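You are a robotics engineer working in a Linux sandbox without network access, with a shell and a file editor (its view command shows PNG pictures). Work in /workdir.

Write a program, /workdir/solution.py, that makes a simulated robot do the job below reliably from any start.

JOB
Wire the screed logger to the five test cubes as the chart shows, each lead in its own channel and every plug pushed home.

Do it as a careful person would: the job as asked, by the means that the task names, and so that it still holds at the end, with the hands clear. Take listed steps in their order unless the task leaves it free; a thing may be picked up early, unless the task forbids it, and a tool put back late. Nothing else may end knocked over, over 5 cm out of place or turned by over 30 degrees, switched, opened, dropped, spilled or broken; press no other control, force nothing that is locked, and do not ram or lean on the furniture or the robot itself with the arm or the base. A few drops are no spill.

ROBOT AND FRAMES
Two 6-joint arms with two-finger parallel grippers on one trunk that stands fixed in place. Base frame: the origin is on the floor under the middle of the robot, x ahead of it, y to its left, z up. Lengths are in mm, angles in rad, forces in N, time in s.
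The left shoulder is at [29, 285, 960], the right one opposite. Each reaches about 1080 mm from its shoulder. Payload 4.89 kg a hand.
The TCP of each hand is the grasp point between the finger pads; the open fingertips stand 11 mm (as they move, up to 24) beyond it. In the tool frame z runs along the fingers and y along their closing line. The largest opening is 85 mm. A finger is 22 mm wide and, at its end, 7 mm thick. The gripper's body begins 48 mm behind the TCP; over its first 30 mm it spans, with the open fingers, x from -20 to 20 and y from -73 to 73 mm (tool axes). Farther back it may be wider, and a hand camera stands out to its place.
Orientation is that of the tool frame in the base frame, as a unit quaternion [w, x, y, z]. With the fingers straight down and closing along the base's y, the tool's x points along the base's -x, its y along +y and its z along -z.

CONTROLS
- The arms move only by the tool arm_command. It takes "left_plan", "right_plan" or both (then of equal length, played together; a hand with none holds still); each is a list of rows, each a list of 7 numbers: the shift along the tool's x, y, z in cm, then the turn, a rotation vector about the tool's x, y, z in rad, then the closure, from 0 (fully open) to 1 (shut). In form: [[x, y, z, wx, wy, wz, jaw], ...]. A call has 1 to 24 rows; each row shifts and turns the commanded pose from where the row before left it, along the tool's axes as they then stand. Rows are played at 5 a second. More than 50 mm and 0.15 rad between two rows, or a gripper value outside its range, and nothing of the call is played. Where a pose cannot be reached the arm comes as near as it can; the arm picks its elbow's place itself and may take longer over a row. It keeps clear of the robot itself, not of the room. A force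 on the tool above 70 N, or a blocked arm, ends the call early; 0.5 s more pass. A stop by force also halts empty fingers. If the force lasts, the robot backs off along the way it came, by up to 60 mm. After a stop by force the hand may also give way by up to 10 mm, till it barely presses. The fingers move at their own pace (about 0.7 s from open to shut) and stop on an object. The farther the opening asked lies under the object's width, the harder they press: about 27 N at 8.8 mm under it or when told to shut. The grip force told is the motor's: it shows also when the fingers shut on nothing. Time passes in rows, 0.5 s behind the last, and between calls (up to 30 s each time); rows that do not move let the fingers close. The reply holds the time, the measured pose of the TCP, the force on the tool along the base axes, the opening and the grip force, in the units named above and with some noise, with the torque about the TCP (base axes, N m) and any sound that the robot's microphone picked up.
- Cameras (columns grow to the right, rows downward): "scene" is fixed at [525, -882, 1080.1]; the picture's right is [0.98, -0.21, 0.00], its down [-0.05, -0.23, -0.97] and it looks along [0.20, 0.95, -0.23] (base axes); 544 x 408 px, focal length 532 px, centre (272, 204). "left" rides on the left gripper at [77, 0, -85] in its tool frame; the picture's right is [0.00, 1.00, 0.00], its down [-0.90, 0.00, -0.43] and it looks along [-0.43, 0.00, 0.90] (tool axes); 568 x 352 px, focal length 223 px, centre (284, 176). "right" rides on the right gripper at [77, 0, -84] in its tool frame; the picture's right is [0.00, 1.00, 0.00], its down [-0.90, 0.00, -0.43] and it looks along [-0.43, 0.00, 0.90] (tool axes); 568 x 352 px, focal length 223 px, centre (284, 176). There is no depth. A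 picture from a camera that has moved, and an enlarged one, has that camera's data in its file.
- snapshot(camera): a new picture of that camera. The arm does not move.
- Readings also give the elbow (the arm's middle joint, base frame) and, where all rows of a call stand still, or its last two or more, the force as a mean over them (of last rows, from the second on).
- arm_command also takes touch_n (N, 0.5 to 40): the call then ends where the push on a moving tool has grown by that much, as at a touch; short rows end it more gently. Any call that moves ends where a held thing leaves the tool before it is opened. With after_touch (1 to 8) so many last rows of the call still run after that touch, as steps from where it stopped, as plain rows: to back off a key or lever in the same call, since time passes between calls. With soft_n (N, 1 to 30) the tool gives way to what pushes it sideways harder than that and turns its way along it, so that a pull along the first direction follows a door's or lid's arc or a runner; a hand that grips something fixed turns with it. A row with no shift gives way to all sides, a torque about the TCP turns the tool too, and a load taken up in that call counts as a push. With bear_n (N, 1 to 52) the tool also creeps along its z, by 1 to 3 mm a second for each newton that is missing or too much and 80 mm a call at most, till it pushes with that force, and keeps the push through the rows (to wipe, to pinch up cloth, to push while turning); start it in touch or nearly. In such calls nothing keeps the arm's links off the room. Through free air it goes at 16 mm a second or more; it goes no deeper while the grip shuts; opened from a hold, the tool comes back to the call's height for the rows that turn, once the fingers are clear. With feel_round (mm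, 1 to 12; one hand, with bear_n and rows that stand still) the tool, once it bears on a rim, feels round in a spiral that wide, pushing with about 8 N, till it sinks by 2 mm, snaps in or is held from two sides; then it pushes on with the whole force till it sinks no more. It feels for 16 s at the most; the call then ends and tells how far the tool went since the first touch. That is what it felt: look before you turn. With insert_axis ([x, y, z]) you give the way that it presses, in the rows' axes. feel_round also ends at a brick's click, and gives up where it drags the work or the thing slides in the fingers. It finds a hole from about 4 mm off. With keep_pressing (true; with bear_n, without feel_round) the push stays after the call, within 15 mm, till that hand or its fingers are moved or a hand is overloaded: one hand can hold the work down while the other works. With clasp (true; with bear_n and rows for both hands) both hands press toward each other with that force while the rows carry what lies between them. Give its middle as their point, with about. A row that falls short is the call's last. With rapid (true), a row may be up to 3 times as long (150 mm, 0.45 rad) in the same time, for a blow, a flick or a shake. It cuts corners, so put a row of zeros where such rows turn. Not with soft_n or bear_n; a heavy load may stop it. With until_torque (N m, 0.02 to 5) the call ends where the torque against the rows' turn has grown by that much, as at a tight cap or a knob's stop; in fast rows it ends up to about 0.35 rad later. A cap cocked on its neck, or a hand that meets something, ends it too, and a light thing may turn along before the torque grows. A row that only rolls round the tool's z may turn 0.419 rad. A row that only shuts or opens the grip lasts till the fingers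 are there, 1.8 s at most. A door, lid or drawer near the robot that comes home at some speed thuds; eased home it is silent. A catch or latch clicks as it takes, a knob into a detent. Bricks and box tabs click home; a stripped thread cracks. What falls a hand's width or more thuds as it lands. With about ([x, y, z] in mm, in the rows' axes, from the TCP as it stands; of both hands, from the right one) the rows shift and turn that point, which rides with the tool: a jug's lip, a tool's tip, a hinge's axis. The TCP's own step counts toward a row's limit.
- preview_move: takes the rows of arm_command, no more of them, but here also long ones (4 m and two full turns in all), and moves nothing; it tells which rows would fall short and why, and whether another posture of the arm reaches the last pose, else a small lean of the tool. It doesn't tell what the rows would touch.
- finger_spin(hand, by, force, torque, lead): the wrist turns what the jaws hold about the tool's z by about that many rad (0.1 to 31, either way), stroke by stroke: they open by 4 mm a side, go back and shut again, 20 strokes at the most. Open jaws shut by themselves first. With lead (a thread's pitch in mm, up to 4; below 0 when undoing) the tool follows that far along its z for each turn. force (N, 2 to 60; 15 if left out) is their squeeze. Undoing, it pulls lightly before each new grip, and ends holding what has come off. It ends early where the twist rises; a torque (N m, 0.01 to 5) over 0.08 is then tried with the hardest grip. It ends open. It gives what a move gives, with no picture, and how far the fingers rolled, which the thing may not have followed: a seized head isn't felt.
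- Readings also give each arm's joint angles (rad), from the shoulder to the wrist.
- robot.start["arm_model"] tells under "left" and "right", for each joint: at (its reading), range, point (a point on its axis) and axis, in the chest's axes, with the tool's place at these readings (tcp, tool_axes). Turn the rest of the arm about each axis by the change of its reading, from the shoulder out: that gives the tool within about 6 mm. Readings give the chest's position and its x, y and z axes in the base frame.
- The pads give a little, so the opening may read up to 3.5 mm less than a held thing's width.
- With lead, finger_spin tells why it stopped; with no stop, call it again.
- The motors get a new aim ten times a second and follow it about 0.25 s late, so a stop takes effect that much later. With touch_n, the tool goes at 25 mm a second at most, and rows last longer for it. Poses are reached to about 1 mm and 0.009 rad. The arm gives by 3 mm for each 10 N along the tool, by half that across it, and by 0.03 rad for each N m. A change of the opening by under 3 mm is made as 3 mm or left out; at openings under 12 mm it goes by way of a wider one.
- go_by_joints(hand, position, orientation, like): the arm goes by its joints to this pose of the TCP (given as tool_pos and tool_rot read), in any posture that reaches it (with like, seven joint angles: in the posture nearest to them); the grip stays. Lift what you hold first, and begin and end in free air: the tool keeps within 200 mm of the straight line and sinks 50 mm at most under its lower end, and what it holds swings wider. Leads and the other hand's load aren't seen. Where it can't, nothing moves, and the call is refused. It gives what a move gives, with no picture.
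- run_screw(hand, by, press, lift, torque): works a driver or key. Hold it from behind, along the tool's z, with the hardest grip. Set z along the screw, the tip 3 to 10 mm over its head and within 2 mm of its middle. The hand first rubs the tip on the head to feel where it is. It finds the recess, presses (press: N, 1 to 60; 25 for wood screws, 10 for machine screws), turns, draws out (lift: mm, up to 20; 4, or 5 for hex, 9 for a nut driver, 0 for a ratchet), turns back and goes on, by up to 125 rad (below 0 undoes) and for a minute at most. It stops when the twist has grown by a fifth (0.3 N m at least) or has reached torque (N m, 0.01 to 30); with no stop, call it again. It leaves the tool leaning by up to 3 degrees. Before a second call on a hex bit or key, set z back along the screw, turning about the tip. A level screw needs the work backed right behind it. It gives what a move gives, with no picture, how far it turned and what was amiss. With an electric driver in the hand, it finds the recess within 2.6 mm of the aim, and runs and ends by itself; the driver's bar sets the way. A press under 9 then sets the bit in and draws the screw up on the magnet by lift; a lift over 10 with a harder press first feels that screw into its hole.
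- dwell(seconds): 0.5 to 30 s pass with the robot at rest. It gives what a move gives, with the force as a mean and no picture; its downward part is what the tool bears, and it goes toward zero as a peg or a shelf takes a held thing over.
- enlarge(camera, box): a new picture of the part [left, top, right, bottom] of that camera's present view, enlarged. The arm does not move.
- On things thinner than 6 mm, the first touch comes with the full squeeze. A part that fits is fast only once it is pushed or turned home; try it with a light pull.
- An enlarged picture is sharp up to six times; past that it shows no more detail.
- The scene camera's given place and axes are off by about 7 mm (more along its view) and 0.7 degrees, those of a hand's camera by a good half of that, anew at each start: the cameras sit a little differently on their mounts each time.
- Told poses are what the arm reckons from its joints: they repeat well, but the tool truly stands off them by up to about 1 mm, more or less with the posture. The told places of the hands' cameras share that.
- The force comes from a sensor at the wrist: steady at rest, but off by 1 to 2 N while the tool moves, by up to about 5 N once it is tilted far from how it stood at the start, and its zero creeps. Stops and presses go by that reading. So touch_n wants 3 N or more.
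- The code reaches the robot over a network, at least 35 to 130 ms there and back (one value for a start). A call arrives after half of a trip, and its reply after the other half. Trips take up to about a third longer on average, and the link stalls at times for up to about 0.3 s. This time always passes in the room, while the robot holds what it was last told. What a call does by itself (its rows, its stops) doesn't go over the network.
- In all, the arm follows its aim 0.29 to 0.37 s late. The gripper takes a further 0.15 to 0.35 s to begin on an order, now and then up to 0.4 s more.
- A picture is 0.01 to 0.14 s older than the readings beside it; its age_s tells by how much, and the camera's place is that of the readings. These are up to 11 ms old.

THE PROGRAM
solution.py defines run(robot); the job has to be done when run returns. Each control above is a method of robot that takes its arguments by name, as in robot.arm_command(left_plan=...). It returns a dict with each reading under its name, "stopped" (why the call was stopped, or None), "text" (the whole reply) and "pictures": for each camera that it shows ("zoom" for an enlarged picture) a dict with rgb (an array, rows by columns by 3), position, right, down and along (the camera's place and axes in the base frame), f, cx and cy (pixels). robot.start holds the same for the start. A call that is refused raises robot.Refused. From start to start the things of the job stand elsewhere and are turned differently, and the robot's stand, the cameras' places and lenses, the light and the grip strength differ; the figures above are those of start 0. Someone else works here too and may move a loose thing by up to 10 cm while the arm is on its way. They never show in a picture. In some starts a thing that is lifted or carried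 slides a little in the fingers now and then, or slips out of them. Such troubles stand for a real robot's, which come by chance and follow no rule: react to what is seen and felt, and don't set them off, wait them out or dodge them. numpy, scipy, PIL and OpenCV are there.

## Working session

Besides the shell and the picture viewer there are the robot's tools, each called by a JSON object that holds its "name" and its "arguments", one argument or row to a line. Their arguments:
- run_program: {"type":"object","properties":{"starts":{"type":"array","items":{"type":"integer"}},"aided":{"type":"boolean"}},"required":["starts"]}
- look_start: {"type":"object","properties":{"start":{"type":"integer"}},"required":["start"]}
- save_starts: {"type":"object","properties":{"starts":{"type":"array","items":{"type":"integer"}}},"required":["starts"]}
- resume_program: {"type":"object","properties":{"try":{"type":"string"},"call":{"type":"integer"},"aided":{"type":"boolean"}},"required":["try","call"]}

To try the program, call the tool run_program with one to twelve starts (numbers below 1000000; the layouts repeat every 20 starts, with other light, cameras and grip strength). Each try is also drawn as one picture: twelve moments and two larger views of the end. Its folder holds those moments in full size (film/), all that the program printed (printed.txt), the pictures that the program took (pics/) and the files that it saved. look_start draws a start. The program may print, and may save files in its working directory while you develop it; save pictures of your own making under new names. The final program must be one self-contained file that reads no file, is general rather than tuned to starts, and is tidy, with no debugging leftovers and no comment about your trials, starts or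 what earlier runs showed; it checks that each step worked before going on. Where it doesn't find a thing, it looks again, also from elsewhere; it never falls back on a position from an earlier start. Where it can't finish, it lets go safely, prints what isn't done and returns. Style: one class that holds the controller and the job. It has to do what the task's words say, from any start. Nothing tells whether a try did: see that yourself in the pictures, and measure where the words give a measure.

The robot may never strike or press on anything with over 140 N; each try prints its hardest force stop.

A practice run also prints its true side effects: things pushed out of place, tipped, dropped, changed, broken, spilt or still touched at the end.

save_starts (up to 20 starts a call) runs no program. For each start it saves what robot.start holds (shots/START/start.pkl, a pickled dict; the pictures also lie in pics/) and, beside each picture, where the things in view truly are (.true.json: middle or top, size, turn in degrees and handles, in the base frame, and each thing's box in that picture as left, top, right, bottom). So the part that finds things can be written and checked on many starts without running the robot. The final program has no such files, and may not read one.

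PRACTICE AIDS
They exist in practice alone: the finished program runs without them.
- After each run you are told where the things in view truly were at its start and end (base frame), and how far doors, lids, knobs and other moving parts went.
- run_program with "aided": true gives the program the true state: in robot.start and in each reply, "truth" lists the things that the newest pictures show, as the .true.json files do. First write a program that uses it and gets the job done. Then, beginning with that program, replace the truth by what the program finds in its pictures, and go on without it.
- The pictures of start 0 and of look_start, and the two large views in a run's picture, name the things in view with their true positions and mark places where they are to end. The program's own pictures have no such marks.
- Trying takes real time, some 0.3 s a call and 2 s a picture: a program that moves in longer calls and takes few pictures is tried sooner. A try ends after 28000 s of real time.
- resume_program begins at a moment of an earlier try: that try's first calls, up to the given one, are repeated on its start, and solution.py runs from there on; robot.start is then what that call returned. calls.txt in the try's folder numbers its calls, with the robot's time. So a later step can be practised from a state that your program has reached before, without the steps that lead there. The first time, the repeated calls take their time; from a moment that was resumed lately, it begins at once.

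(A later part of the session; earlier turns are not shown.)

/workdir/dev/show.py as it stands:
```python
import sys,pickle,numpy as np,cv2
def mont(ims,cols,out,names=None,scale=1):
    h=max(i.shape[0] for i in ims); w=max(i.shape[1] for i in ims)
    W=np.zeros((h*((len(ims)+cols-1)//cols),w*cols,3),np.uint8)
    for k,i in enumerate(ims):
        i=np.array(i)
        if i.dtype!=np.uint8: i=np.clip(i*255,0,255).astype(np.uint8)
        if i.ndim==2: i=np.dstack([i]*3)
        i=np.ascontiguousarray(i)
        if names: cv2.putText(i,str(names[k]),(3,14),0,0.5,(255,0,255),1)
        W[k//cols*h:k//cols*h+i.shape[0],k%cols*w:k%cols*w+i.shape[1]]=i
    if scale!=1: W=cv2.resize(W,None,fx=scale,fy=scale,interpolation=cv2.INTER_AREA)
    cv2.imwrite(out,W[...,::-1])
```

```bash
cd /workdir && wc -l src/*.py && cat src/a_geo.py && cat src/e_job.py
```

```text
  154 src/a_geo.py
  208 src/b_sock.py
  171 src/c_plug.py
   60 src/d_cord.py
  682 src/e_job.py
 1275 total
"""Wire the screed logger to the five test cubes as the chart shows.

The hand cameras are calibrated on the sockets, the chart is matched to the cube labels, and
then one plug after another is found, gripped from above, lined up by sight and pushed home.
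Lengths are in mm and angles in rad; a plug's place is the middle of its barrel.
"""
import itertools
from types import SimpleNamespace

import cv2
import numpy as np
from scipy.optimize import least_squares, linear_sum_assignment
from scipy.spatial.transform import Rotation

UP = np.array([0.0, 0.0, 1.0])
SIDE = {"left": 1, "right": -1}
COLOURS = ("red", "yellow", "blue", "green", "white")

# The gripper.
WIDEST = 85.0
FINGER_REACH, FINGER_HALF_WIDTH, FINGER_THICKNESS = 24.0, 11.0, 7.0
CAMERA_PLACE = np.array([77.0, 0.0, -85.0])

# A plug: its outline as (place along the axis, radius), with the pin at the positive end.
BARREL = ((-15.0, 6.0), (-14.0, 6.9), (14.4, 6.9), (15.0, 6.3))
BOOT = ((-25.0, 2.55), (-15.0, 4.15))
PLUG_RADIUS, BARREL_END, PIN_END, CORD_RADIUS = 7.0, 15.0, 29.0, 2.0

# The sockets and what carries them.
SOCKET_HEIGHT, CHANNEL_PITCH, BENCH_DEPTH = 35.0, 38.0, 220.0
RIM_RADIUS, RIM_HEIGHT, DISC_RADIUS, COLLAR_RADIUS = 2.6, 0.6, 9.0, 15.0

# How the work is done. Heights are over the bench.
TRAVEL_HEIGHT, CARRY_HEIGHT = 135.0, 62.0
GRIP_OPENING, GRIP_SETBACK, GRIP_TILTS = 21.0, 4.0, (0.24, 0.36, 0.48)
FEEL_DROP = 5.5
PUSH_GIVE = 0.2  # how far the arm yields to each newton
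LEAST_SPREAD = 52.0  # nearer together than this, the ends of a lead get in each other's way
MOST_ROUNDS = 45
# Tool poses for calibration: back from, outward of and up from the sockets; yaw, tilt and roll.
CALIBRATION_VIEWS = ((120, 0, 125, 0.0, 0.26, 0.0), (120, -60, 125, 0.6, 0.26, 0.0), (160, 100, 125, -0.6, 0.35, 0.0),
                     (180, 0, 105, 0.0, 0.78, 0.0), (120, 0, 175, 0.0, 0.35, 0.6), (120, 0, 175, 0.0, 0.35, -0.6),
                     (95, 0, 125, 0.0, 0.0, 0.0))


# ---------------------------------------------------------------- geometry

def unit(v):
    return v / np.linalg.norm(v, axis=-1, keepdims=True)


def wrap(angle):
    return (angle + np.pi) % (2 * np.pi) - np.pi


def span(low, high, step):
    return np.arange(low, high + step / 2, step)


def frame(yaw, pitch=0.0):
    """Axes (ahead, left, up) of a thing that is turned by yaw and has its nose up by pitch."""
    yaw, pitch = np.broadcast_arrays(yaw, pitch)
    cy, sy, cp, sp = np.cos(yaw), np.sin(yaw), np.cos(pitch), np.sin(pitch)
    columns = (cy * cp, sy * cp, sp), (-sy, cy, 0 * cy), (-cy * sp, -sy * sp, cp)
    return np.stack([np.stack(column, -1) for column in columns], -1)


def heading(axis):
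    """The yaw and pitch of a direction."""
    return np.arctan2(axis[1], axis[0]), np.arctan2(axis[2], np.hypot(axis[0], axis[1]))


def hand_axes(yaw, tilt, roll=0.0):
    """Tool axes with the fingers down, leaning ahead by tilt, and the camera behind them."""
    return frame(yaw, tilt) @ np.diag([-1.0, 1.0, -1.0]) @ frame(roll)


def face_grid(centre, yaw, across, up):
    """Points of an upright face, laid out as one who stands before it sees them."""
    return centre - across[None, :, None] * frame(yaw)[:, 1] + up[:, None, None] * UP


def lattice(*ranges):
    return np.stack(np.meshgrid(*ranges, indexing="ij"), -1).reshape(-1, len(ranges))


def mount(view, error):
    """Correct the told place and axes of a view by its camera's mounting error."""
    view.place = view.told_place + view.told_axes @ error[:3]
    view.axes = view.told_axes @ Rotation.from_rotvec(error[3:]).as_matrix()


def project(view, points):
    local = (points - view.place) @ view.axes
    return view.centre + view.f * local[..., :2] / np.maximum(local[..., 2:], 1e-3)


def ray(view, pixels):
    flat = (np.asarray(pixels, float) - view.centre) / view.f
    return unit(np.concatenate([flat, np.ones_like(flat[..., :1])], -1) @ view.axes.T)


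def at_height(view, pixels, z):
    direction = ray(view, pixels)
    return view.place + direction * (z - view.place[2]) / np.minimum(direction[..., 2:], -1e-3)


def in_picture(view, pixels, margin=1):
    size = np.array(view.rgb.shape[1::-1])
    return np.all((pixels >= margin) & (pixels <= size - 1 - margin), axis=-1)


def pick(image, pixels):
    """Values of an image between its pixels; zero outside it."""
    count = pixels.size // 2
    maps = np.resize(pixels.astype(np.float32), (count // 512 + 1, 512, 2))
    values = cv2.remap(image, maps, None, cv2.INTER_LINEAR)
    return values.reshape(-1, *image.shape[2:])[:count].reshape(pixels.shape[:-1] + image.shape[2:])


def pixel_size(view, point):
    return np.linalg.norm(point - view.place) / view.f


def cross_rays(sights, prior=None, spread=None):
    """The point nearest to the rays from views through points, drawn toward a prior."""
    matrix, vector = np.zeros((3, 3)), np.zeros(3)
    for view, point in sights:
        direction = unit(point - view.place)
        weight = (np.eye(3) - np.outer(direction, direction)) / 0.15 ** 2
        matrix, vector = matrix + weight, vector + weight @ view.place
    if prior is not None:
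        weight = np.diag(1 / np.square(spread))
        matrix, vector = matrix + weight, vector + weight @ prior
    return np.linalg.solve(matrix, vector)


def peak(values, index):
    """The place of a maximum between the samples."""
    if not 0 < index < len(values) - 1:
        return float(index)
    before, top, after = values[index - 1:index + 2]
    return index + 0.5 * (before - after) / min(before - 2 * top + after, -1e-9)


def local_maxima(image, size, floor):
    rows, columns = np.nonzero((image == cv2.dilate(image, np.ones((size, size)))) & (image > floor))
    return np.stack([columns, rows], 1)[np.argsort(-image[rows, columns])]


def blur(image, sigma):
    return cv2.GaussianBlur(image, (0, 0), sigma)


# ---------------------------------------------------------------- the job

class Wiring:
    """Moves the arms, looks through their cameras and wires the logger. A step that does not
    work raises RuntimeError, and the job then goes on from a new look at the bench."""

    def __init__(self, robot):
        self.robot = robot
        self.readings = robot.start
        self.openings = dict.fromkeys(SIDE, WIDEST)
        self.camera_errors = {hand: np.zeros(6) for hand in SIDE}
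        self.cameras = {}
        for hand in SIDE:
            view, (place, axes) = self.view_of(hand, robot.start["pictures"][hand]), self.pose(hand)
            view.told_place, view.told_axes = (view.told_place - place) @ axes, axes.T @ view.told_axes
            self.cameras[hand] = view
        self.aims = {hand: self.pose(hand)[0] for hand in SIDE}
        self.held = None
        self.sounds = ""
        self.cubes, self.channels, self.sockets = [], [], []
        self.face = self.bench = None
        self.views, self.snags = [], []
        self.blind_rounds = 0

    # ------------------------------------------------------------ moving

    def pose(self, hand):
        w, x, y, z = self.readings[f"{hand}_tool_rot"]
        return np.array(self.readings[f"{hand}_tool_pos"], float), Rotation.from_quat([x, y, z, w]).as_matrix()

    def rows(self, hand, poses, step, turn=0.12):
        """Rows that lead the tool along straight lines through the poses."""
        rows, place, axes = [], self.aims[hand], self.pose(hand)[1]
        for goal, goal_axes in poses:
            twist = Rotation.from_matrix(axes.T @ goal_axes).as_rotvec()
            count = int(max(np.linalg.norm(goal - place) / step, np.linalg.norm(twist) / turn)) + 1
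            for done in range(count):
                shift = (goal - place) @ axes @ Rotation.from_rotvec(twist * done / count).as_matrix()
                rows.append([*(shift / count / 10).tolist(), *(twist / count).tolist(), self.closure(hand)])
            place, axes = goal, goal_axes
        return rows

    def closure(self, hand):
        return float(1 - self.openings[hand] / WIDEST)

    def play(self, hand, rows, **limits):
        """Play the rows; tells whether a touch ended them."""
        for first in range(0, len(rows), 24):
            self.readings = self.robot.arm_command(**{f"{hand}_plan": rows[first:first + 24]}, **limits)
            self.sounds += " ".join(line for line in self.readings["text"].splitlines() if line.startswith("heard"))
            stop = self.readings["stopped"]
            if stop:
                self.aims[hand] = self.pose(hand)[0]
            if stop and limits and "as much as was asked" in stop:
                return True
            if stop:
                raise RuntimeError(f"the {hand} hand was stopped ({stop})")
        return False

    def move(self, hand, *poses, step=40, **limits):
        """Go through the poses and come to rest; tells whether a touch ended the move. The arm
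        stops a little off its aim each time, so the aim is kept apart from the measured place."""
        if self.play(hand, self.rows(hand, poses, step) + [[0.0] * 6 + [self.closure(hand)]], **limits):
            return True
        miss = self.pose(hand)[0] - poses[-1][0]
        self.aims[hand] = poses[-1][0] + miss * (0.4 if np.linalg.norm(miss) < 2.5 else 1.0)
        return False

    def shift(self, hand, by, step, **limits):
        return self.move(hand, (self.aims[hand] + by, self.pose(hand)[1]), step=step, **limits)

    def travel(self, hand, place, axes):
        """Go to a pose by a way that leads over everything on the bench."""
        (start, start_axes), poses = self.pose(hand), []
        floor = self.bench + TRAVEL_HEIGHT
        if start[2] < floor:
            poses.append((start + start_axes[:, 2] * (floor - start[2]) / start_axes[2, 2], start_axes))
        if place[2] < floor:
            poses.append((place + axes[:, 2] * (floor - place[2]) / axes[2, 2], axes))
        self.move(hand, *poses, (place, axes))

    def park(self, hand):
        place = np.array([560.0, 420.0 * SIDE[hand], 1020.0])
        if np.linalg.norm(self.pose(hand)[0] - place) > 30:
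            self.travel(hand, place, hand_axes(0.0, 0.2))

    def take_turn(self, hand):
        """Make room for a hand by parking the other one."""
        for other in SIDE.keys() - {hand}:
            self.park(other)
        return hand

    def set_opening(self, hand, opening):
        self.openings[hand] = opening
        self.play(hand, [[0.0] * 6 + [self.closure(hand)]] * 2)
        return self.readings[f"{hand}_opening"]

    def reaches(self, hand, *poses):
        rows = self.rows(hand, poses, np.inf, np.inf)
        return "would fall short" not in self.robot.preview_move(**{f"{hand}_plan": rows})["text"]

    # ------------------------------------------------------------ looking

    def view_of(self, hand, picture):
        axes = np.stack([picture[key] for key in ("right", "down", "along")], axis=1)
        view = SimpleNamespace(hand=hand, rgb=np.asarray(picture["rgb"], np.float32), f=picture["f"],
                               centre=np.array([picture["cx"], picture["cy"]]) - 0.5, shades=None, smooth=None,
                               told_place=np.array(picture["position"], float),
                               told_axes=Rotation.from_matrix(axes).as_matrix())
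        mount(view, self.camera_errors[hand])
        return view

    def look(self, hand, points=None, margin=0.0):
        """A new picture; with points, one that is enlarged to them and a margin in mm."""
        if points is None:
            return self.view_of(hand, self.robot.snapshot(camera=hand)["pictures"][hand])
        camera, (place, axes) = SimpleNamespace(**vars(self.cameras[hand])), self.pose(hand)
        camera.told_place, camera.told_axes = place + axes @ camera.told_place, axes @ camera.told_axes
        mount(camera, self.camera_errors[hand])
        points = np.reshape(points, (-1, 3))
        pixels, size = project(camera, points), np.array(camera.rgb.shape[1::-1])
        extent = np.ptp(pixels, axis=0) + 2 * margin / pixel_size(camera, points.mean(axis=0))
        half = size * np.clip(np.max(extent / size), 1 / 6, 1) / 2
        middle = np.clip((pixels.min(axis=0) + pixels.max(axis=0)) / 2, half, size - half)
        box = np.round(np.r_[middle - half, middle + half]).astype(int).tolist()
        return self.view_of(hand, self.robot.enlarge(camera=hand, box=box)["pictures"]["zoom"])

    def aim_camera(self, hand, place, axes):
        """Bring the camera to a place, with the tool's axes as given and the fingers out of the way."""
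        self.travel(self.take_turn(hand), place - axes @ CAMERA_PLACE, axes)
        self.set_opening(hand, WIDEST)

    @staticmethod
    def hand_near(place):
        return "left" if place[1] > 0 else "right"

    # ------------------------------------------------------------ getting to know the bench

    def find_sockets(self):
        """Rough places of the cubes' sockets and then the channels, each from left to right."""
        for ahead, aside, height in ((620, 230, 1020), (560, 180, 1060), (660, 300, 1040), (520, 260, 980)):
            views = []
            for hand, side in SIDE.items():
                self.move(hand, (np.array([ahead, side * aside, height], float), hand_axes(0.0, 0.52)))
                views.append(self.look(hand))
            collars = pair_collars(*views)
            if len(collars) != 5:
                continue
            matches = [match_socket(view, np.median(collars, axis=0), 0.0, "channels", (300, 15), 1.0)
                       for view in views]
            if min(score for _, score in matches) > 0.5:
                middle = cross_rays([(view, point) for view, (point, _) in zip(views, matches)])
                return np.r_[collars, middle + np.outer(np.arange(2, -3, -1), [0, CHANNEL_PITCH, 0])], views
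        raise RuntimeError("the sockets were not found")

    def calibrate(self):
        """Look at the sockets from many sides, to learn their places and how the cameras sit."""
        points, views = self.find_sockets()
        self.bench = np.median(points[:, 2]) - SOCKET_HEIGHT
        middle = points[7]
        for hand, side in SIDE.items():
            self.take_turn(hand)
            aside = np.clip(side * middle[1] + 90, 40, 200)
            for back, out, up, yaw, tilt, roll in CALIBRATION_VIEWS:
                place = np.array([middle[0] - back, side * (aside + out), middle[2] + up])
                self.travel(hand, place, hand_axes(side * yaw, tilt, roll))
                self.set_opening(hand, WIDEST)
                views.append(self.look(hand))
        for search in (14, 4):
            sights = []
            for view, (index, point) in itertools.product(views, enumerate(points)):
                found, score = match_socket(view, point, 0.0, "collar" if index < 5 else "disc", search)
                if score > 0.8:
                    sights.append((view, index, project(view, found)))
< truncated lines 336-537 >
...   raise RuntimeError("no hand reaches far enough")

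    # ------------------------------------------------------------ handling a plug

    def measure_plug(self, hand, plug, tilt):
        """Close-ups from straight above the grip and from behind, which leave the hand over the plug."""
        axes = grip_pose(plug.pose, tilt)[1]
        self.aim_camera(hand, plug.pose[:3] - 200 * axes[:, 2], axes)
        above = self.look(hand, plug.pose[:3], 42)
        found = find_plugs(above, self.bench, plug.colour, lambda place: np.linalg.norm(place - plug.pose[:3]) < 25)
        if not found:
            raise RuntimeError(f"the {plug.colour} plug is not where it was seen")
        pose, _ = fit_plug([above], plug.colour, found[0].pose, found[0].pose, [20, 20, 2, 0.5, 0.05, 0.03])
        if finger_clutter(above, self.bench, pose, plug.colour) > 0.07 + 0.07 * self.snags_at(plug):
            raise RuntimeError(f"a cord lies at the {plug.colour} plug")
        self.openings[hand] = GRIP_OPENING
        self.travel(hand, *grip_pose(pose, tilt, 70))
        behind = self.look(hand, pose[:3], 30)
        fits = []
        for rise in (0, 3, 6, 10):
            start = np.r_[at_height(above, project(above, pose[:3]), self.bench + PLUG_RADIUS + rise), pose[3:]]
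            fits.append(fit_plug([above, behind], plug.colour, start, pose, [20, 20, 5, 0.5, 0.1, 0.03]))
        pose, met = max(fits, key=lambda fit: fit[1])
        if met < 0.45:
            raise RuntimeError(f"the {plug.colour} plug cannot be made out")
        return pose

    def close_on(self, hand, pose, tilt):
        """Lower the fingers on both sides of a pose, down to the bench, and shut them; gives the opening."""
        place, axes = grip_pose(pose, tilt)
        down = axes[:, 2]
        if self.move(hand, (place - 18 * down, axes), step=10, touch_n=5):
            raise RuntimeError("the fingers met something on the way down")
        self.move(hand, (place - 16 * down, axes))
        if self.move(hand, (place - 5 * down, axes), (place + 2.5 * down, axes), step=1.5, touch_n=3.5):
            self.shift(hand, -0.8 * down, 1)
        if (place - self.pose(hand)[0]) @ down > 5.5:
            raise RuntimeError("the fingers did not get down")
        return self.set_opening(hand, 0.0)

    def grip(self, hand, pose, tilt):
        if abs(self.close_on(hand, pose, tilt) - 2 * PLUG_RADIUS) > 1.2:
            raise RuntimeError("the fingers did not close on the plug alone")
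        place, axes = self.pose(hand)
        self.held = SimpleNamespace(hand=hand, offset=(pose[:3] - place) @ axes * [1, 0, 1],
                                    axis=unit(frame(*pose[3:5])[:, 0] @ axes * [1, 0, 1]))

    def pick_up(self, plug, goal):
        """Grip a plug with a hand that also reaches the goal, and back it out from under any cord."""
        try:
            hand, tilt = self.choose_hand(plug.pose, goal)
            self.grip(hand, self.measure_plug(hand, plug, tilt), tilt)
        finally:
            if not self.held:
                self.snags.append(plug.pose[:3])
        start = self.held_pose()
        raised = start[:3] + 6 * UP
        self.tow(self.holding(raised, start[3]), self.holding(raised - 28 * frame(start[3])[:, 0], start[3]))

    def held_pose(self):
        place, axes = self.pose(self.held.hand)
        return np.r_[place + axes @ self.held.offset, heading(axes @ self.held.axis), 1.0]

    def holding(self, place, yaw):
        """The tool's pose that has the held plug level at a place."""
        axes = frame(yaw) @ frame(*self.held_pose()[3:5]).T @ self.pose(self.held.hand)[1]
        return place - axes @ self.held.offset, axes

    def tow(self, *poses):
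        """Move the held plug through tool poses, and give way if its cord pulls back."""
        hand = self.held.hand
        if self.move(hand, *poses, step=10, touch_n=7):
            self.shift(hand, 15 * unit(np.add(self.readings[f"{hand}_ft_force"], 1e-3)) * [1, 1, 0], 5, touch_n=7)
            raise RuntimeError("the lead is caught")

    def carry(self, goal, yaw):
        """Take the held plug to a place. The longer the way, the higher its cord is lifted over the others."""
        start = self.held_pose()
        height = self.bench + CARRY_HEIGHT + min(0.15 * abs(goal[1] - start[1]), 35)
        first, last = (np.r_[min(place[0], self.face - PIN_END - 12), place[1], height] for place in (start, goal))
        self.tow(self.holding(first, start[3]), self.holding(last, yaw), self.holding(goal, yaw))

    def let_go(self, hand):
        self.held = None
        self.set_opening(hand, max(self.openings[hand], GRIP_OPENING + 2))
        self.shift(hand, -45 * self.pose(hand)[1][:, 2], 15)

    def lay_down(self):
        """Put the held plug on the bench, clear of the sockets."""
        hand, pose = self.held.hand, self.held_pose()
        if self.readings[f"{hand}_opening"] > PLUG_RADIUS:
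            if pose[0] > self.face - 65:
                self.shift(hand, [self.face - 75 - pose[0], 0, 0], 5, touch_n=7)
            self.shift(hand, (self.bench + PLUG_RADIUS - 3 - pose[2]) * UP, 3, touch_n=3.5)
        self.let_go(hand)

    def drag_clear(self, socket):
        """Pull a plug that cannot be gripped into the open, by a free stretch of its cord."""
        plug = socket.plug
        self.snags.append(plug.pose[:3])
        hand = self.hand_near(plug.pose)
        self.aim_camera(hand, np.r_[min(plug.pose[0] - 45, self.face - 125), plug.pose[1], self.bench + 300],
                        hand_axes(0.0, -0.12))
        view = self.look(hand, plug.pose[:3] - [30, 0, 0], 110)
        cord, options = trace_cord(view, self.bench, plug), []
        for index, pose in enumerate(cord):
            hold = level(np.r_[pose[:2], self.bench + PLUG_RADIUS], wrap(2 * pose[3]) / 2)
            crowd = finger_clutter(view, self.bench, hold, plug.colour, CORD_RADIUS)
            if index < 1 or crowd > 0.12 or not self.face - BENCH_DEPTH < hold[0] < self.face - 60:
                continue
            for turn, length in lattice(span(-1.6, 1.6, 0.4), [35, 60, 85]):
                pull = length * frame(pose[3] + turn)[:, 0]
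                spot = trail(cord[:index + 1], plug, pull)
                if self.face - BENCH_DEPTH + 25 < spot[0] < self.face - 65 > hold[0] + pull[0]:
                    stays = cover(plug.pose[None, :2], spot)
                    options.append((self.spot_cost(socket, spot) + 2 * stays + 25 * crowd + 0.15 * index, hold, pull))
        if not options:
            raise RuntimeError(f"the {plug.colour} cord is nowhere free to be gripped")
        _, hold, pull = min(options, key=lambda option: option[0])
        hand, tilt = self.choose_hand(hold, hold + np.r_[pull, 0, 0, 0], (0.08, *GRIP_TILTS))
        self.openings[hand] = 15.0
        self.travel(hand, *grip_pose(hold, tilt, 50))
        if self.close_on(hand, hold, tilt) > 3 * CORD_RADIUS:
            raise RuntimeError("the fingers did not close on the cord alone")
        self.shift(hand, 7 * UP, 4, touch_n=5)
        self.shift(hand, pull, 6, touch_n=5)
        self.let_go(hand)

    # ------------------------------------------------------------ putting a plug in

    def sight_held(self, colour, other):
        """Look how the plug sits in the fingers; the view also takes in another point."""
        hand, prior = self.held.hand, self.held_pose()
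        if abs(self.readings[f"{hand}_opening"] - 2 * PLUG_RADIUS) > 2:
            raise RuntimeError("the plug has left the fingers")
        ahead = frame(*prior[3:5])[:, 0]
        view = self.look(hand, [prior[:3] + BOOT[0][0] * ahead, other], 6)
        spread = [4, 2, 2, 0.02, 0.08, 0.02]
        pose, met = fit_plug([view], colour, prior, prior, spread, gripped=True)
        if met < 0.75:
            starts = [prior + np.r_[slide * ahead, 0, pitch, 0]
                      for slide, pitch in lattice(span(-12, 12, 4), span(-0.4, 0.4, 0.2))]
            fits = [fit_plug([view], colour, start, start, spread, gripped=True) for start in starts]
            pose, met = max([(pose, met + 0.03)] + fits, key=lambda fit: fit[1])
        if met < 0.45:
            raise RuntimeError("the plug cannot be made out in the fingers")
        place, axes = self.pose(hand)
        self.held.offset, self.held.axis = (pose[:3] - place) @ axes, frame(*pose[3:5])[:, 0] @ axes
        return view

    def find_hole(self, socket):
        """Rest the pin on the face under the socket, where a picture shows the way from one to
        the other free of any error in depth. Gives the plug's place with the pin at the hole."""
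        hand, ahead = self.held.hand, frame(socket.yaw)[:, 0]
        under = socket.place - PIN_END * ahead - FEEL_DROP * UP
        self.move(hand, self.holding(under - 7 * ahead, socket.yaw), step=4, touch_n=4)
        if not self.move(hand, self.holding(under + 8 * ahead, socket.yaw), step=0.8, touch_n=3):
            raise RuntimeError("the pin did not meet the face")
        view = self.sight_held(socket.colour, socket.place + 4 * UP)
        pose = self.held_pose()
        tip = plug_points(pose, [PIN_END, 0, 0])
        guess = socket.place + ahead * ((tip - socket.place) @ ahead)
        hole, score = match_socket(view, guess, socket.yaw, "rim", 6, 0.1)
        if score < 0.4:
            raise RuntimeError("the socket cannot be made out")
        return pose[:3] + hole - tip + RIM_HEIGHT * UP

    def enter(self, socket):
        """Bring the held plug's pin into its socket; gives the way that is left to go."""
        hand, ahead = self.held.hand, frame(socket.yaw)[:, 0]
        self.carry(socket.place - (PIN_END + 14) * ahead - FEEL_DROP * UP, socket.yaw)
        self.sight_held(socket.colour, socket.place)
        for _ in range(3):
            mouth = self.find_hole(socket)
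            self.shift(hand, -3 * ahead, 3)
            axes = self.pose(hand)[1]
            place = mouth - axes @ self.held.offset
            self.move(hand, (place - 2 * ahead, axes), step=4)
            self.move(hand, (place + 5.5 * ahead, axes), step=0.8, touch_n=10)
            if (self.pose(hand)[0] - place) @ ahead > 2.5:
                return PIN_END - BARREL_END - (self.aims[hand] - place) @ ahead
            self.shift(hand, -5 * ahead, 3)
        raise RuntimeError("the pin did not go in")

    def push_home(self, socket, way):
        """Push the held plug on until it snaps in. One that does not is drawn out again."""
        hand, ahead = self.held.hand, frame(socket.yaw)[:, 0]
        self.sounds = ""
        for length in (way + 1.5, 3, 2.5, 2.5):
            self.shift(hand, length * ahead, 1.5, touch_n=28)
            push = -np.dot(self.readings[f"{hand}_ft_force"], ahead)
            if "snap" in self.sounds or push > 28:
                break
        self.shift(hand, -PUSH_GIVE * push * ahead, 3)
        if "snap" in self.sounds or self.shift(hand, -20 * ahead, 2, touch_n=9):
            socket.state = "home"
            self.let_go(hand)
        else:
            socket.state = "empty"
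            raise RuntimeError(f"the {socket.colour} plug did not snap in")

    def plug_in(self, socket):
        self.pick_up(socket.plug, self.seat(socket, -8))
        socket.doubted = True
        self.push_home(socket, self.enter(socket))
        socket.doubted = False

    def push_again(self, socket):
        """Take hold of a plug that stands proud and push it home."""
        pose = self.seat(socket, socket.gap)
        hand, tilt = self.choose_hand(pose, self.seat(socket, -8))
        self.openings[hand] = GRIP_OPENING
        self.travel(hand, *grip_pose(pose, tilt, 50))
        self.grip(hand, pose, tilt)
        self.push_home(socket, socket.gap)

    def give_way(self, socket, spot):
        """Move a socket's plug to a spot where the next cord will not cover it."""
        socket.shifts += 1
        self.pick_up(socket.plug, spot)
        self.carry(spot[:3] + 12 * UP, spot[3])
        self.lay_down()

    # ------------------------------------------------------------ the whole job

    def get_clear(self):
        """Let go safely of whatever is held and park both hands."""
        if self.held:
            self.lay_down()
        for hand in SIDE:
            if self.openings[hand] < GRIP_OPENING:
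                self.let_go(hand)
            if self.bench is not None:
                self.park(hand)
        return True

    def prepare(self):
        self.calibrate()
        for cube in self.cubes:
            self.inspect_cube(cube)
            self.square_cube(cube)
        self.learn_chart()

    def work(self):
        """Take stock and make one move; tells whether the job is done."""
        if not self.sockets:
            self.prepare()
        for cube in self.cubes:
            if cube.doubted:
                cube.doubted = False
                self.inspect_cube(cube)
                self.square_cube(cube)
        self.look_over_bench(self.blind_rounds)
        self.check_sockets()
        if all(socket.state == "home" for socket in self.sockets):
            return True
        self.find_loose_plugs()
        proud = [socket for socket in self.sockets if socket.state == "proud" and socket.setbacks < 6]
        if not proud and not any(socket.plug for socket in self.sockets):
            self.blind_rounds += 1
            raise RuntimeError("no loose plug was found")
        self.blind_rounds = 0
        socket, spot = (proud[0], None) if proud else self.next_move()
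        try:
            if proud:
                self.push_again(socket)
            elif self.snags_at(socket.plug) % 2:
                self.drag_clear(socket)
            elif spot is not None:
                self.give_way(socket, spot)
            else:
                self.plug_in(socket)
        except RuntimeError:
            socket.setbacks += 1
            raise
        return False

    def attempt(self, step):
        """Carry out a step and give its result, or None after a setback."""
        try:
            return step()
        except (RuntimeError, self.robot.Refused) as setback:
            self.report(f"Setback: {setback}.")
            return None

    @staticmethod
    def report(text):
        print(text)

    def run(self):
        for _ in range(MOST_ROUNDS):
            done = self.attempt(self.work)
            for _ in range(3):
                if self.attempt(self.get_clear) is not None:
                    break
            if done or self.blind_rounds > 5:
                break
        if not self.sockets:
            self.report("Not done: no lead is plugged in, as the sockets or the chart could not be made out.")
        for socket in self.sockets:
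            if socket.state != "home":
                where = "cube" if socket.label else "channel"
                self.report(f"Not done: the {socket.colour} lead is not home in its {where}.")


def run(robot):
    Wiring(robot).run()
```

```bash
cd /workdir && cat dev/wrap.py dev/build.sh dev/tops.py dev/lib.py; ls runs
```

```text
# ================================================================ development only
import pickle, time, traceback
np.set_printoptions(precision=1, suppress=True, linewidth=200)
_fit_plug, _match_socket = fit_plug, match_socket
LAST = {}


def fit_plug(views, *a, **k):
    r = _fit_plug(views, *a, **k)
    LAST.setdefault('fits', []).append((views, r))
    return r


def match_socket(view, guess, yaw, kind, *a, **k):
    r = _match_socket(view, guess, yaw, kind, *a, **k)
    LAST[kind] = (view, r)
    return r


_trace_cord = trace_cord


def trace_cord(view, *a):
    r = _trace_cord(view, *a); LAST['trace'] = (view, r); return r


class Dev(Wiring):
    n = 0
    verbose = VERBOSE

    def __init__(self, robot):
        self.lines = open('log.txt', 'w'); self.truth = None; self.calls = 0; self.events = []
        super().__init__(robot)

    def log(self, *a, show=False):
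        t = f"[{self.calls} t{self.readings['t']:.0f}] " + ' '.join(f'{x:.2f}' if isinstance(x, float) else str(x) for x in a)
        self.lines.write(t + '\n'); self.lines.flush()
        if show or self.verbose: print(t)

    def save(self, name, view, poses=(), points=(), file=None):
        im = np.clip(view.rgb, 0, 255).astype(np.uint8).copy()
        for pose in poses:
            pts = plug_outline(view, pose)[0][::3]
            for u in project(view, plug_points(pose, np.r_[pts, [[PIN_END, 0, 0]]])):
                cv2.circle(im, (int(u[0] * 8), int(u[1] * 8)), 6, (255, 0, 255), -1, cv2.LINE_AA, 3)
        for p in points:
            u = project(view, p); cv2.circle(im, (int(u[0] * 8), int(u[1] * 8)), 14, (0, 255, 255), -1, cv2.LINE_AA, 3)
        self.n += 1
        cv2.imwrite(file or f'd{self.calls:04d}_{self.n % 10}{name}.jpg', im[::-1, ::-1, ::-1])

    def view_of(self, hand, picture):
        v = super().view_of(hand, picture); self.lastview = v; return v

    def look(self, hand, *a, **k):
        v = super().look(hand, *a, **k); self.calls += 1
        self.lines.write(f'   look {self.calls} {hand} {self.camera_errors[hand].round(4).tolist()}\n')
        return v

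    def reaches(self, *a):
        self.calls += 1; return super().reaches(*a)

    def play(self, hand, rows, **k):
        self.calls += (len(rows) + 23) // 24
        try:
            return super().play(hand, rows, **k)
        finally:
            r = self.readings
            extra = [l for l in r['text'].splitlines() if not l.startswith(('left', 'right', 'chest', 't:', 'stopped', 'truth'))]
            self.lines.write(f"   {self.calls} t{r['t']} {hand} n={len(rows)} {k} pos {r[hand+'_tool_pos']} F {r[hand+'_ft_force']} op {r[hand+'_opening']} {(r['stopped'] or '')[:60]} {' | '.join(extra)[:300]}\n")

    def true_plug(self, colour, near):
        T = [t for t in self.readings.get('truth') or [] if t['name'] == colour + ' plug']
        if not T: return None
        t = min(T, key=lambda t: np.linalg.norm(np.array(t['centre']) - near[:3]))
        a = np.radians(t['yaw'] + 90)
        return np.r_[np.array(t['centre']) - 2 * frame(a)[:, 0], np.degrees(wrap(a)), t.get('tilt', 90)]

    def calibrate(self):
        super().calibrate()
        self.log('cal face', self.face, 'bench', self.bench, 'y0', self.channels[2].place[1])

    def inspect_cube(self, cube):
        try: super().inspect_cube(cube)
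        except RuntimeError: self.save('cube', self.lastview); raise
        self.log('cube', cube.place, 'yaw', float(np.degrees(cube.yaw)), 'dx', float(cube.place[0] - self.face))

    def learn_chart(self):
        try: super().learn_chart()
        finally: self.save('chart', self.lastview)
        got = ''.join(s.colour[0] for s in self.cubes + self.channels)
        self.log('chart', got, show=got != 'rygwbrybgw')

    def check_socket(self, socket, views):
        LAST['fits'] = []
        r = super().check_socket(socket, views)
        v, (pose, met) = max(LAST['fits'], key=lambda f: f[1][1])
        like = plug_likeness(v[0], self.bench, socket.colour, pose[None])[0]
        self.lines.write(f'      socket {socket.colour} {r} met {met:.2f} like {like:.2f} gap {socket.place[0]-15-pose[0]:.1f}\n')
        if socket.state != r or v[0].f > 600: self.log('SOCKET', 'near' if v[0].f > 600 else 'far', socket.colour, socket.state, '->', r, met, float(like), float(socket.place[0]-15-pose[0])); self.save('sock', v[0], [pose]); self.events.append('sock' + r[0])
        return r

    def look_over_bench(self, attempt):
        super().look_over_bench(attempt); self.top_call = self.calls
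        for side, v in zip('LR', self.views): cv2.imwrite(f'd{self.top_call:04d}_{side}top.jpg', np.clip(v.rgb, 0, 255).astype(np.uint8)[::-1, ::-1, ::-1])

    def find_loose_plugs(self):
        super().find_loose_plugs()
        P = [s.plug for s in self.sockets if s.plug]
        for side, v in zip('LR', self.views): self.save('', v, [p.pose for p in P], file=f'd{self.top_call:04d}_{side}top.jpg')
        self.log('state', ''.join(s.state[0] for s in self.sockets), ' '.join(f'{p.colour[0]}{p.score:.2f}/{finger_clutter(self.view_over(p.pose), self.bench, p.pose, p.colour):.2f}/{np.degrees(p.pose[3]):.0f}' for p in P))
        if len(P) != sum(s.state == 'empty' for s in self.sockets): self.log('MISSING plugs', len(P)); self.events.append('missing')

    def choose_hand(self, start, goal, *a):
        r = super().choose_hand(start, goal, *a); self.log('hand', *r, start[:3], float(np.degrees(start[3])), '->', goal[:3]); return r

    def measure_plug(self, hand, plug, tilt):
        LAST['fits'] = []
        try: return super().measure_plug(hand, plug, tilt)
        finally:
            if LAST['fits']:
                views, (pose, met) = max(LAST['fits'][1:] or LAST['fits'], key=lambda f: f[1][1])
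                for v in views: self.save('near', v, [pose])
                self.log('plug', plug.colour, pose[:3], np.degrees(pose[3:5]), float(pose[5]), 'met', met, 'clutter', finger_clutter(views[0], self.bench, pose, plug.colour), 'true', self.true_plug(plug.colour, pose))
            else: self.save('near', self.lastview)

    def close_on(self, hand, pose, tilt):
        try: return super().close_on(hand, pose, tilt)
        finally:
            place, axes = grip_pose(pose, tilt)
            self.log('grip miss(tool)', (self.pose(hand)[0] - place) @ axes, 'op', self.readings[hand + '_opening'], 'force', self.readings[hand + '_grip_force'])

    def sight_held(self, colour, other):
        LAST['fits'] = []; before = self.held.offset.copy(), self.held.axis.copy()
        try: return super().sight_held(colour, other)
        finally:
            if LAST['fits']:
                views, (pose, met) = max(LAST['fits'], key=lambda f: f[1][1])
                self.save('held', views[0], [pose])
                self.log('held', self.held.offset, 'd', self.held.offset - before[0], 'ang', np.degrees(pose[3:5]), float(pose[5]), 'met', met, len(LAST['fits']), 'true-est', None if self.true_plug(colour, pose) is None else self.true_plug(colour, pose) - np.r_[pose[:3], 0, 0])

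    def find_hole(self, socket):
        LAST.pop('rim', None)
        try:
            r = super().find_hole(socket); self.log('hole by', r - self.held_pose()[:3], 'vs survey', LAST['rim'][1][0] - socket.place, 'score', LAST['rim'][1][1]); return r
        finally:
            if 'rim' in LAST: self.save('rim', LAST['rim'][0], points=[LAST['rim'][1][0]])

    def push_home(self, socket, way):
        super().push_home(socket, way); self.log('inserted', socket.colour, self.sounds or 'NO SNAP')
        if 'snap' not in self.sounds: self.events.append('NOSNAP-FAST')

    def name(self, s):
        return s.colour[0] + ('L' if s.place[1] > s.partner.place[1] else 'R')

    def act(self, text):
        self.events.append(text); self.log('ACT', text)

    def plug_in(self, s):
        self.act(self.name(s)); super().plug_in(s)

    def give_way(self, s, spot):
        self.act(f'>{self.name(s)}'); super().give_way(s, spot)

    def push_again(self, s):
        self.act(f'again{self.name(s)}'); super().push_again(s)

    def drag_clear(self, s):
        self.act(f'drag{self.name(s)}'); LAST.pop('trace', None)
        try: super().drag_clear(s)
        finally:
            if 'trace' in LAST: self.save('drag', LAST['trace'][0], [s.plug.pose], [p[:3] for p in LAST['trace'][1]])

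    def report(self, text):
        self.log('SETBACK', text)
        self.events.append('!' + ' '.join(text.split()[-3:])[:22] + '!')


def run(robot):
    job = Dev(robot); t = time.time()
    job.run()
    job.log('END', ''.join(s.state[0] for s in job.sockets), ' '.join(job.events)[:700], show=True)
#!/bin/bash
# build.sh [final|quiet|verbose]
cd /workdir
python - "$1" <<'P'
import sys,glob
parts=[open(f).read().strip('\n') for f in sorted(glob.glob('src/[a-z]_*.py'))]
s='\n\n\n'.join(parts)+'\n'
if sys.argv[1]!='final': s+=f"\nVERBOSE = {sys.argv[1]=='verbose'}\n"+open('dev/wrap.py').read()
compile(s,'solution.py','exec'); open('solution.py','w').write(s); print(len(s.splitlines()),'lines')
P
import sys,glob
from PIL import Image, ImageDraw
run=sys.argv[1]; a=int(sys.argv[2]); b=int(sys.argv[3]); sc=float(sys.argv[4]) if len(sys.argv)>4 else 0.7
fs=sorted(glob.glob(f'/workdir/runs/{run}/d*top.jpg'))
pairs={}
for f in fs: pairs.setdefault(f.split('/')[-1][:5],[]).append(f)
ims=[]
for k,v in list(pairs.items())[a:b]:
    W=Image.new('RGB',(1136,352))
    for i,f in enumerate(v[:2]): W.paste(Image.open(f),(568*i,0))
    W=W.resize((int(1136*sc),int(352*sc)),Image.LANCZOS); ImageDraw.Draw(W).text((3,3),k,fill=(255,0,255)); ims.append(W)
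w,h=ims[0].size; cols=2
W=Image.new('RGB',(w*cols,h*((len(ims)+1)//2)))
for k,i in enumerate(ims): W.paste(i,(k%2*w,k//2*h))
W.save('/workdir/tmp/m.png'); print(len(pairs))
import sys,pickle,glob,time
sys.path.insert(0,'/workdir/dev')
from show import mont
exec(''.join(open(f).read() for f in sorted(glob.glob('/workdir/src/[a-d]_*.py'))))
np.set_printoptions(precision=2,suppress=True,linewidth=200)
def mkview(p,hand,err=np.zeros(6)):
    v=SimpleNamespace(hand=hand,rgb=np.asarray(p['rgb'],np.float32),told_place=np.array(p['position']),told_axes=Rotation.from_matrix(np.stack([p['right'],p['down'],p['along']],1)).as_matrix(),f=p['f'],centre=np.array([p['cx'],p['cy']])-.5,shades=None,smooth=None)
    mount(v,err); return v
def draw_plug(v,pose,colour=None,im=None):
    if im is None: im=np.clip(v.rgb,0,255).astype(np.uint8).copy()
    pts,n,b=plug_outline(v,pose)
    for u in project(v,plug_points(pose,np.r_[pts,[[PIN_END,0,0]]])): cv2.circle(im,(int(u[0]*8),int(u[1]*8)),6,(255,0,255),-1,cv2.LINE_AA,3)
    return im
import json,re
from PIL import Image
def load_view(run,n):
    looks=[int(x) for x in re.findall(r'look (\d+) ',open(run+'/log.txt').read())]
    files=sorted((x for x in glob.glob(f'{run}/pics/*.json') if 'true' not in x and '/000_' not in x),key=lambda x:int(x.split('/')[-1].split('_')[0]))
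    f=files[looks.index(n)]
    p=json.load(open(f)); p['rgb']=np.array(Image.open(f[:-4]+'png').convert('RGB'))
    m=re.search(rf'look {n} (\w+) (\[.*\])',open(run+'/log.txt').read())
    return mkview(p,m[1],np.array(json.loads(m[2])))
def nums(s): return np.array([float(x) for x in re.findall(r'-?\d+\.?\d*',s)])
002_start1
003_start0
004_start0
005_start0
006_start0
007_start0
007_start1
007_start2
007_start3
007_start4
007_start5
007_start6
007_start7
007_start8
007_start9
008_start0
009_start0
010_start1
010_start2
010_start3
010_start4
010_start5
010_start6
010_start8
010_start9
013_start5
014_start5
015_start1
015_start10
015_start11
015_start12
015_start3
015_start5
015_start8
015_start9
```

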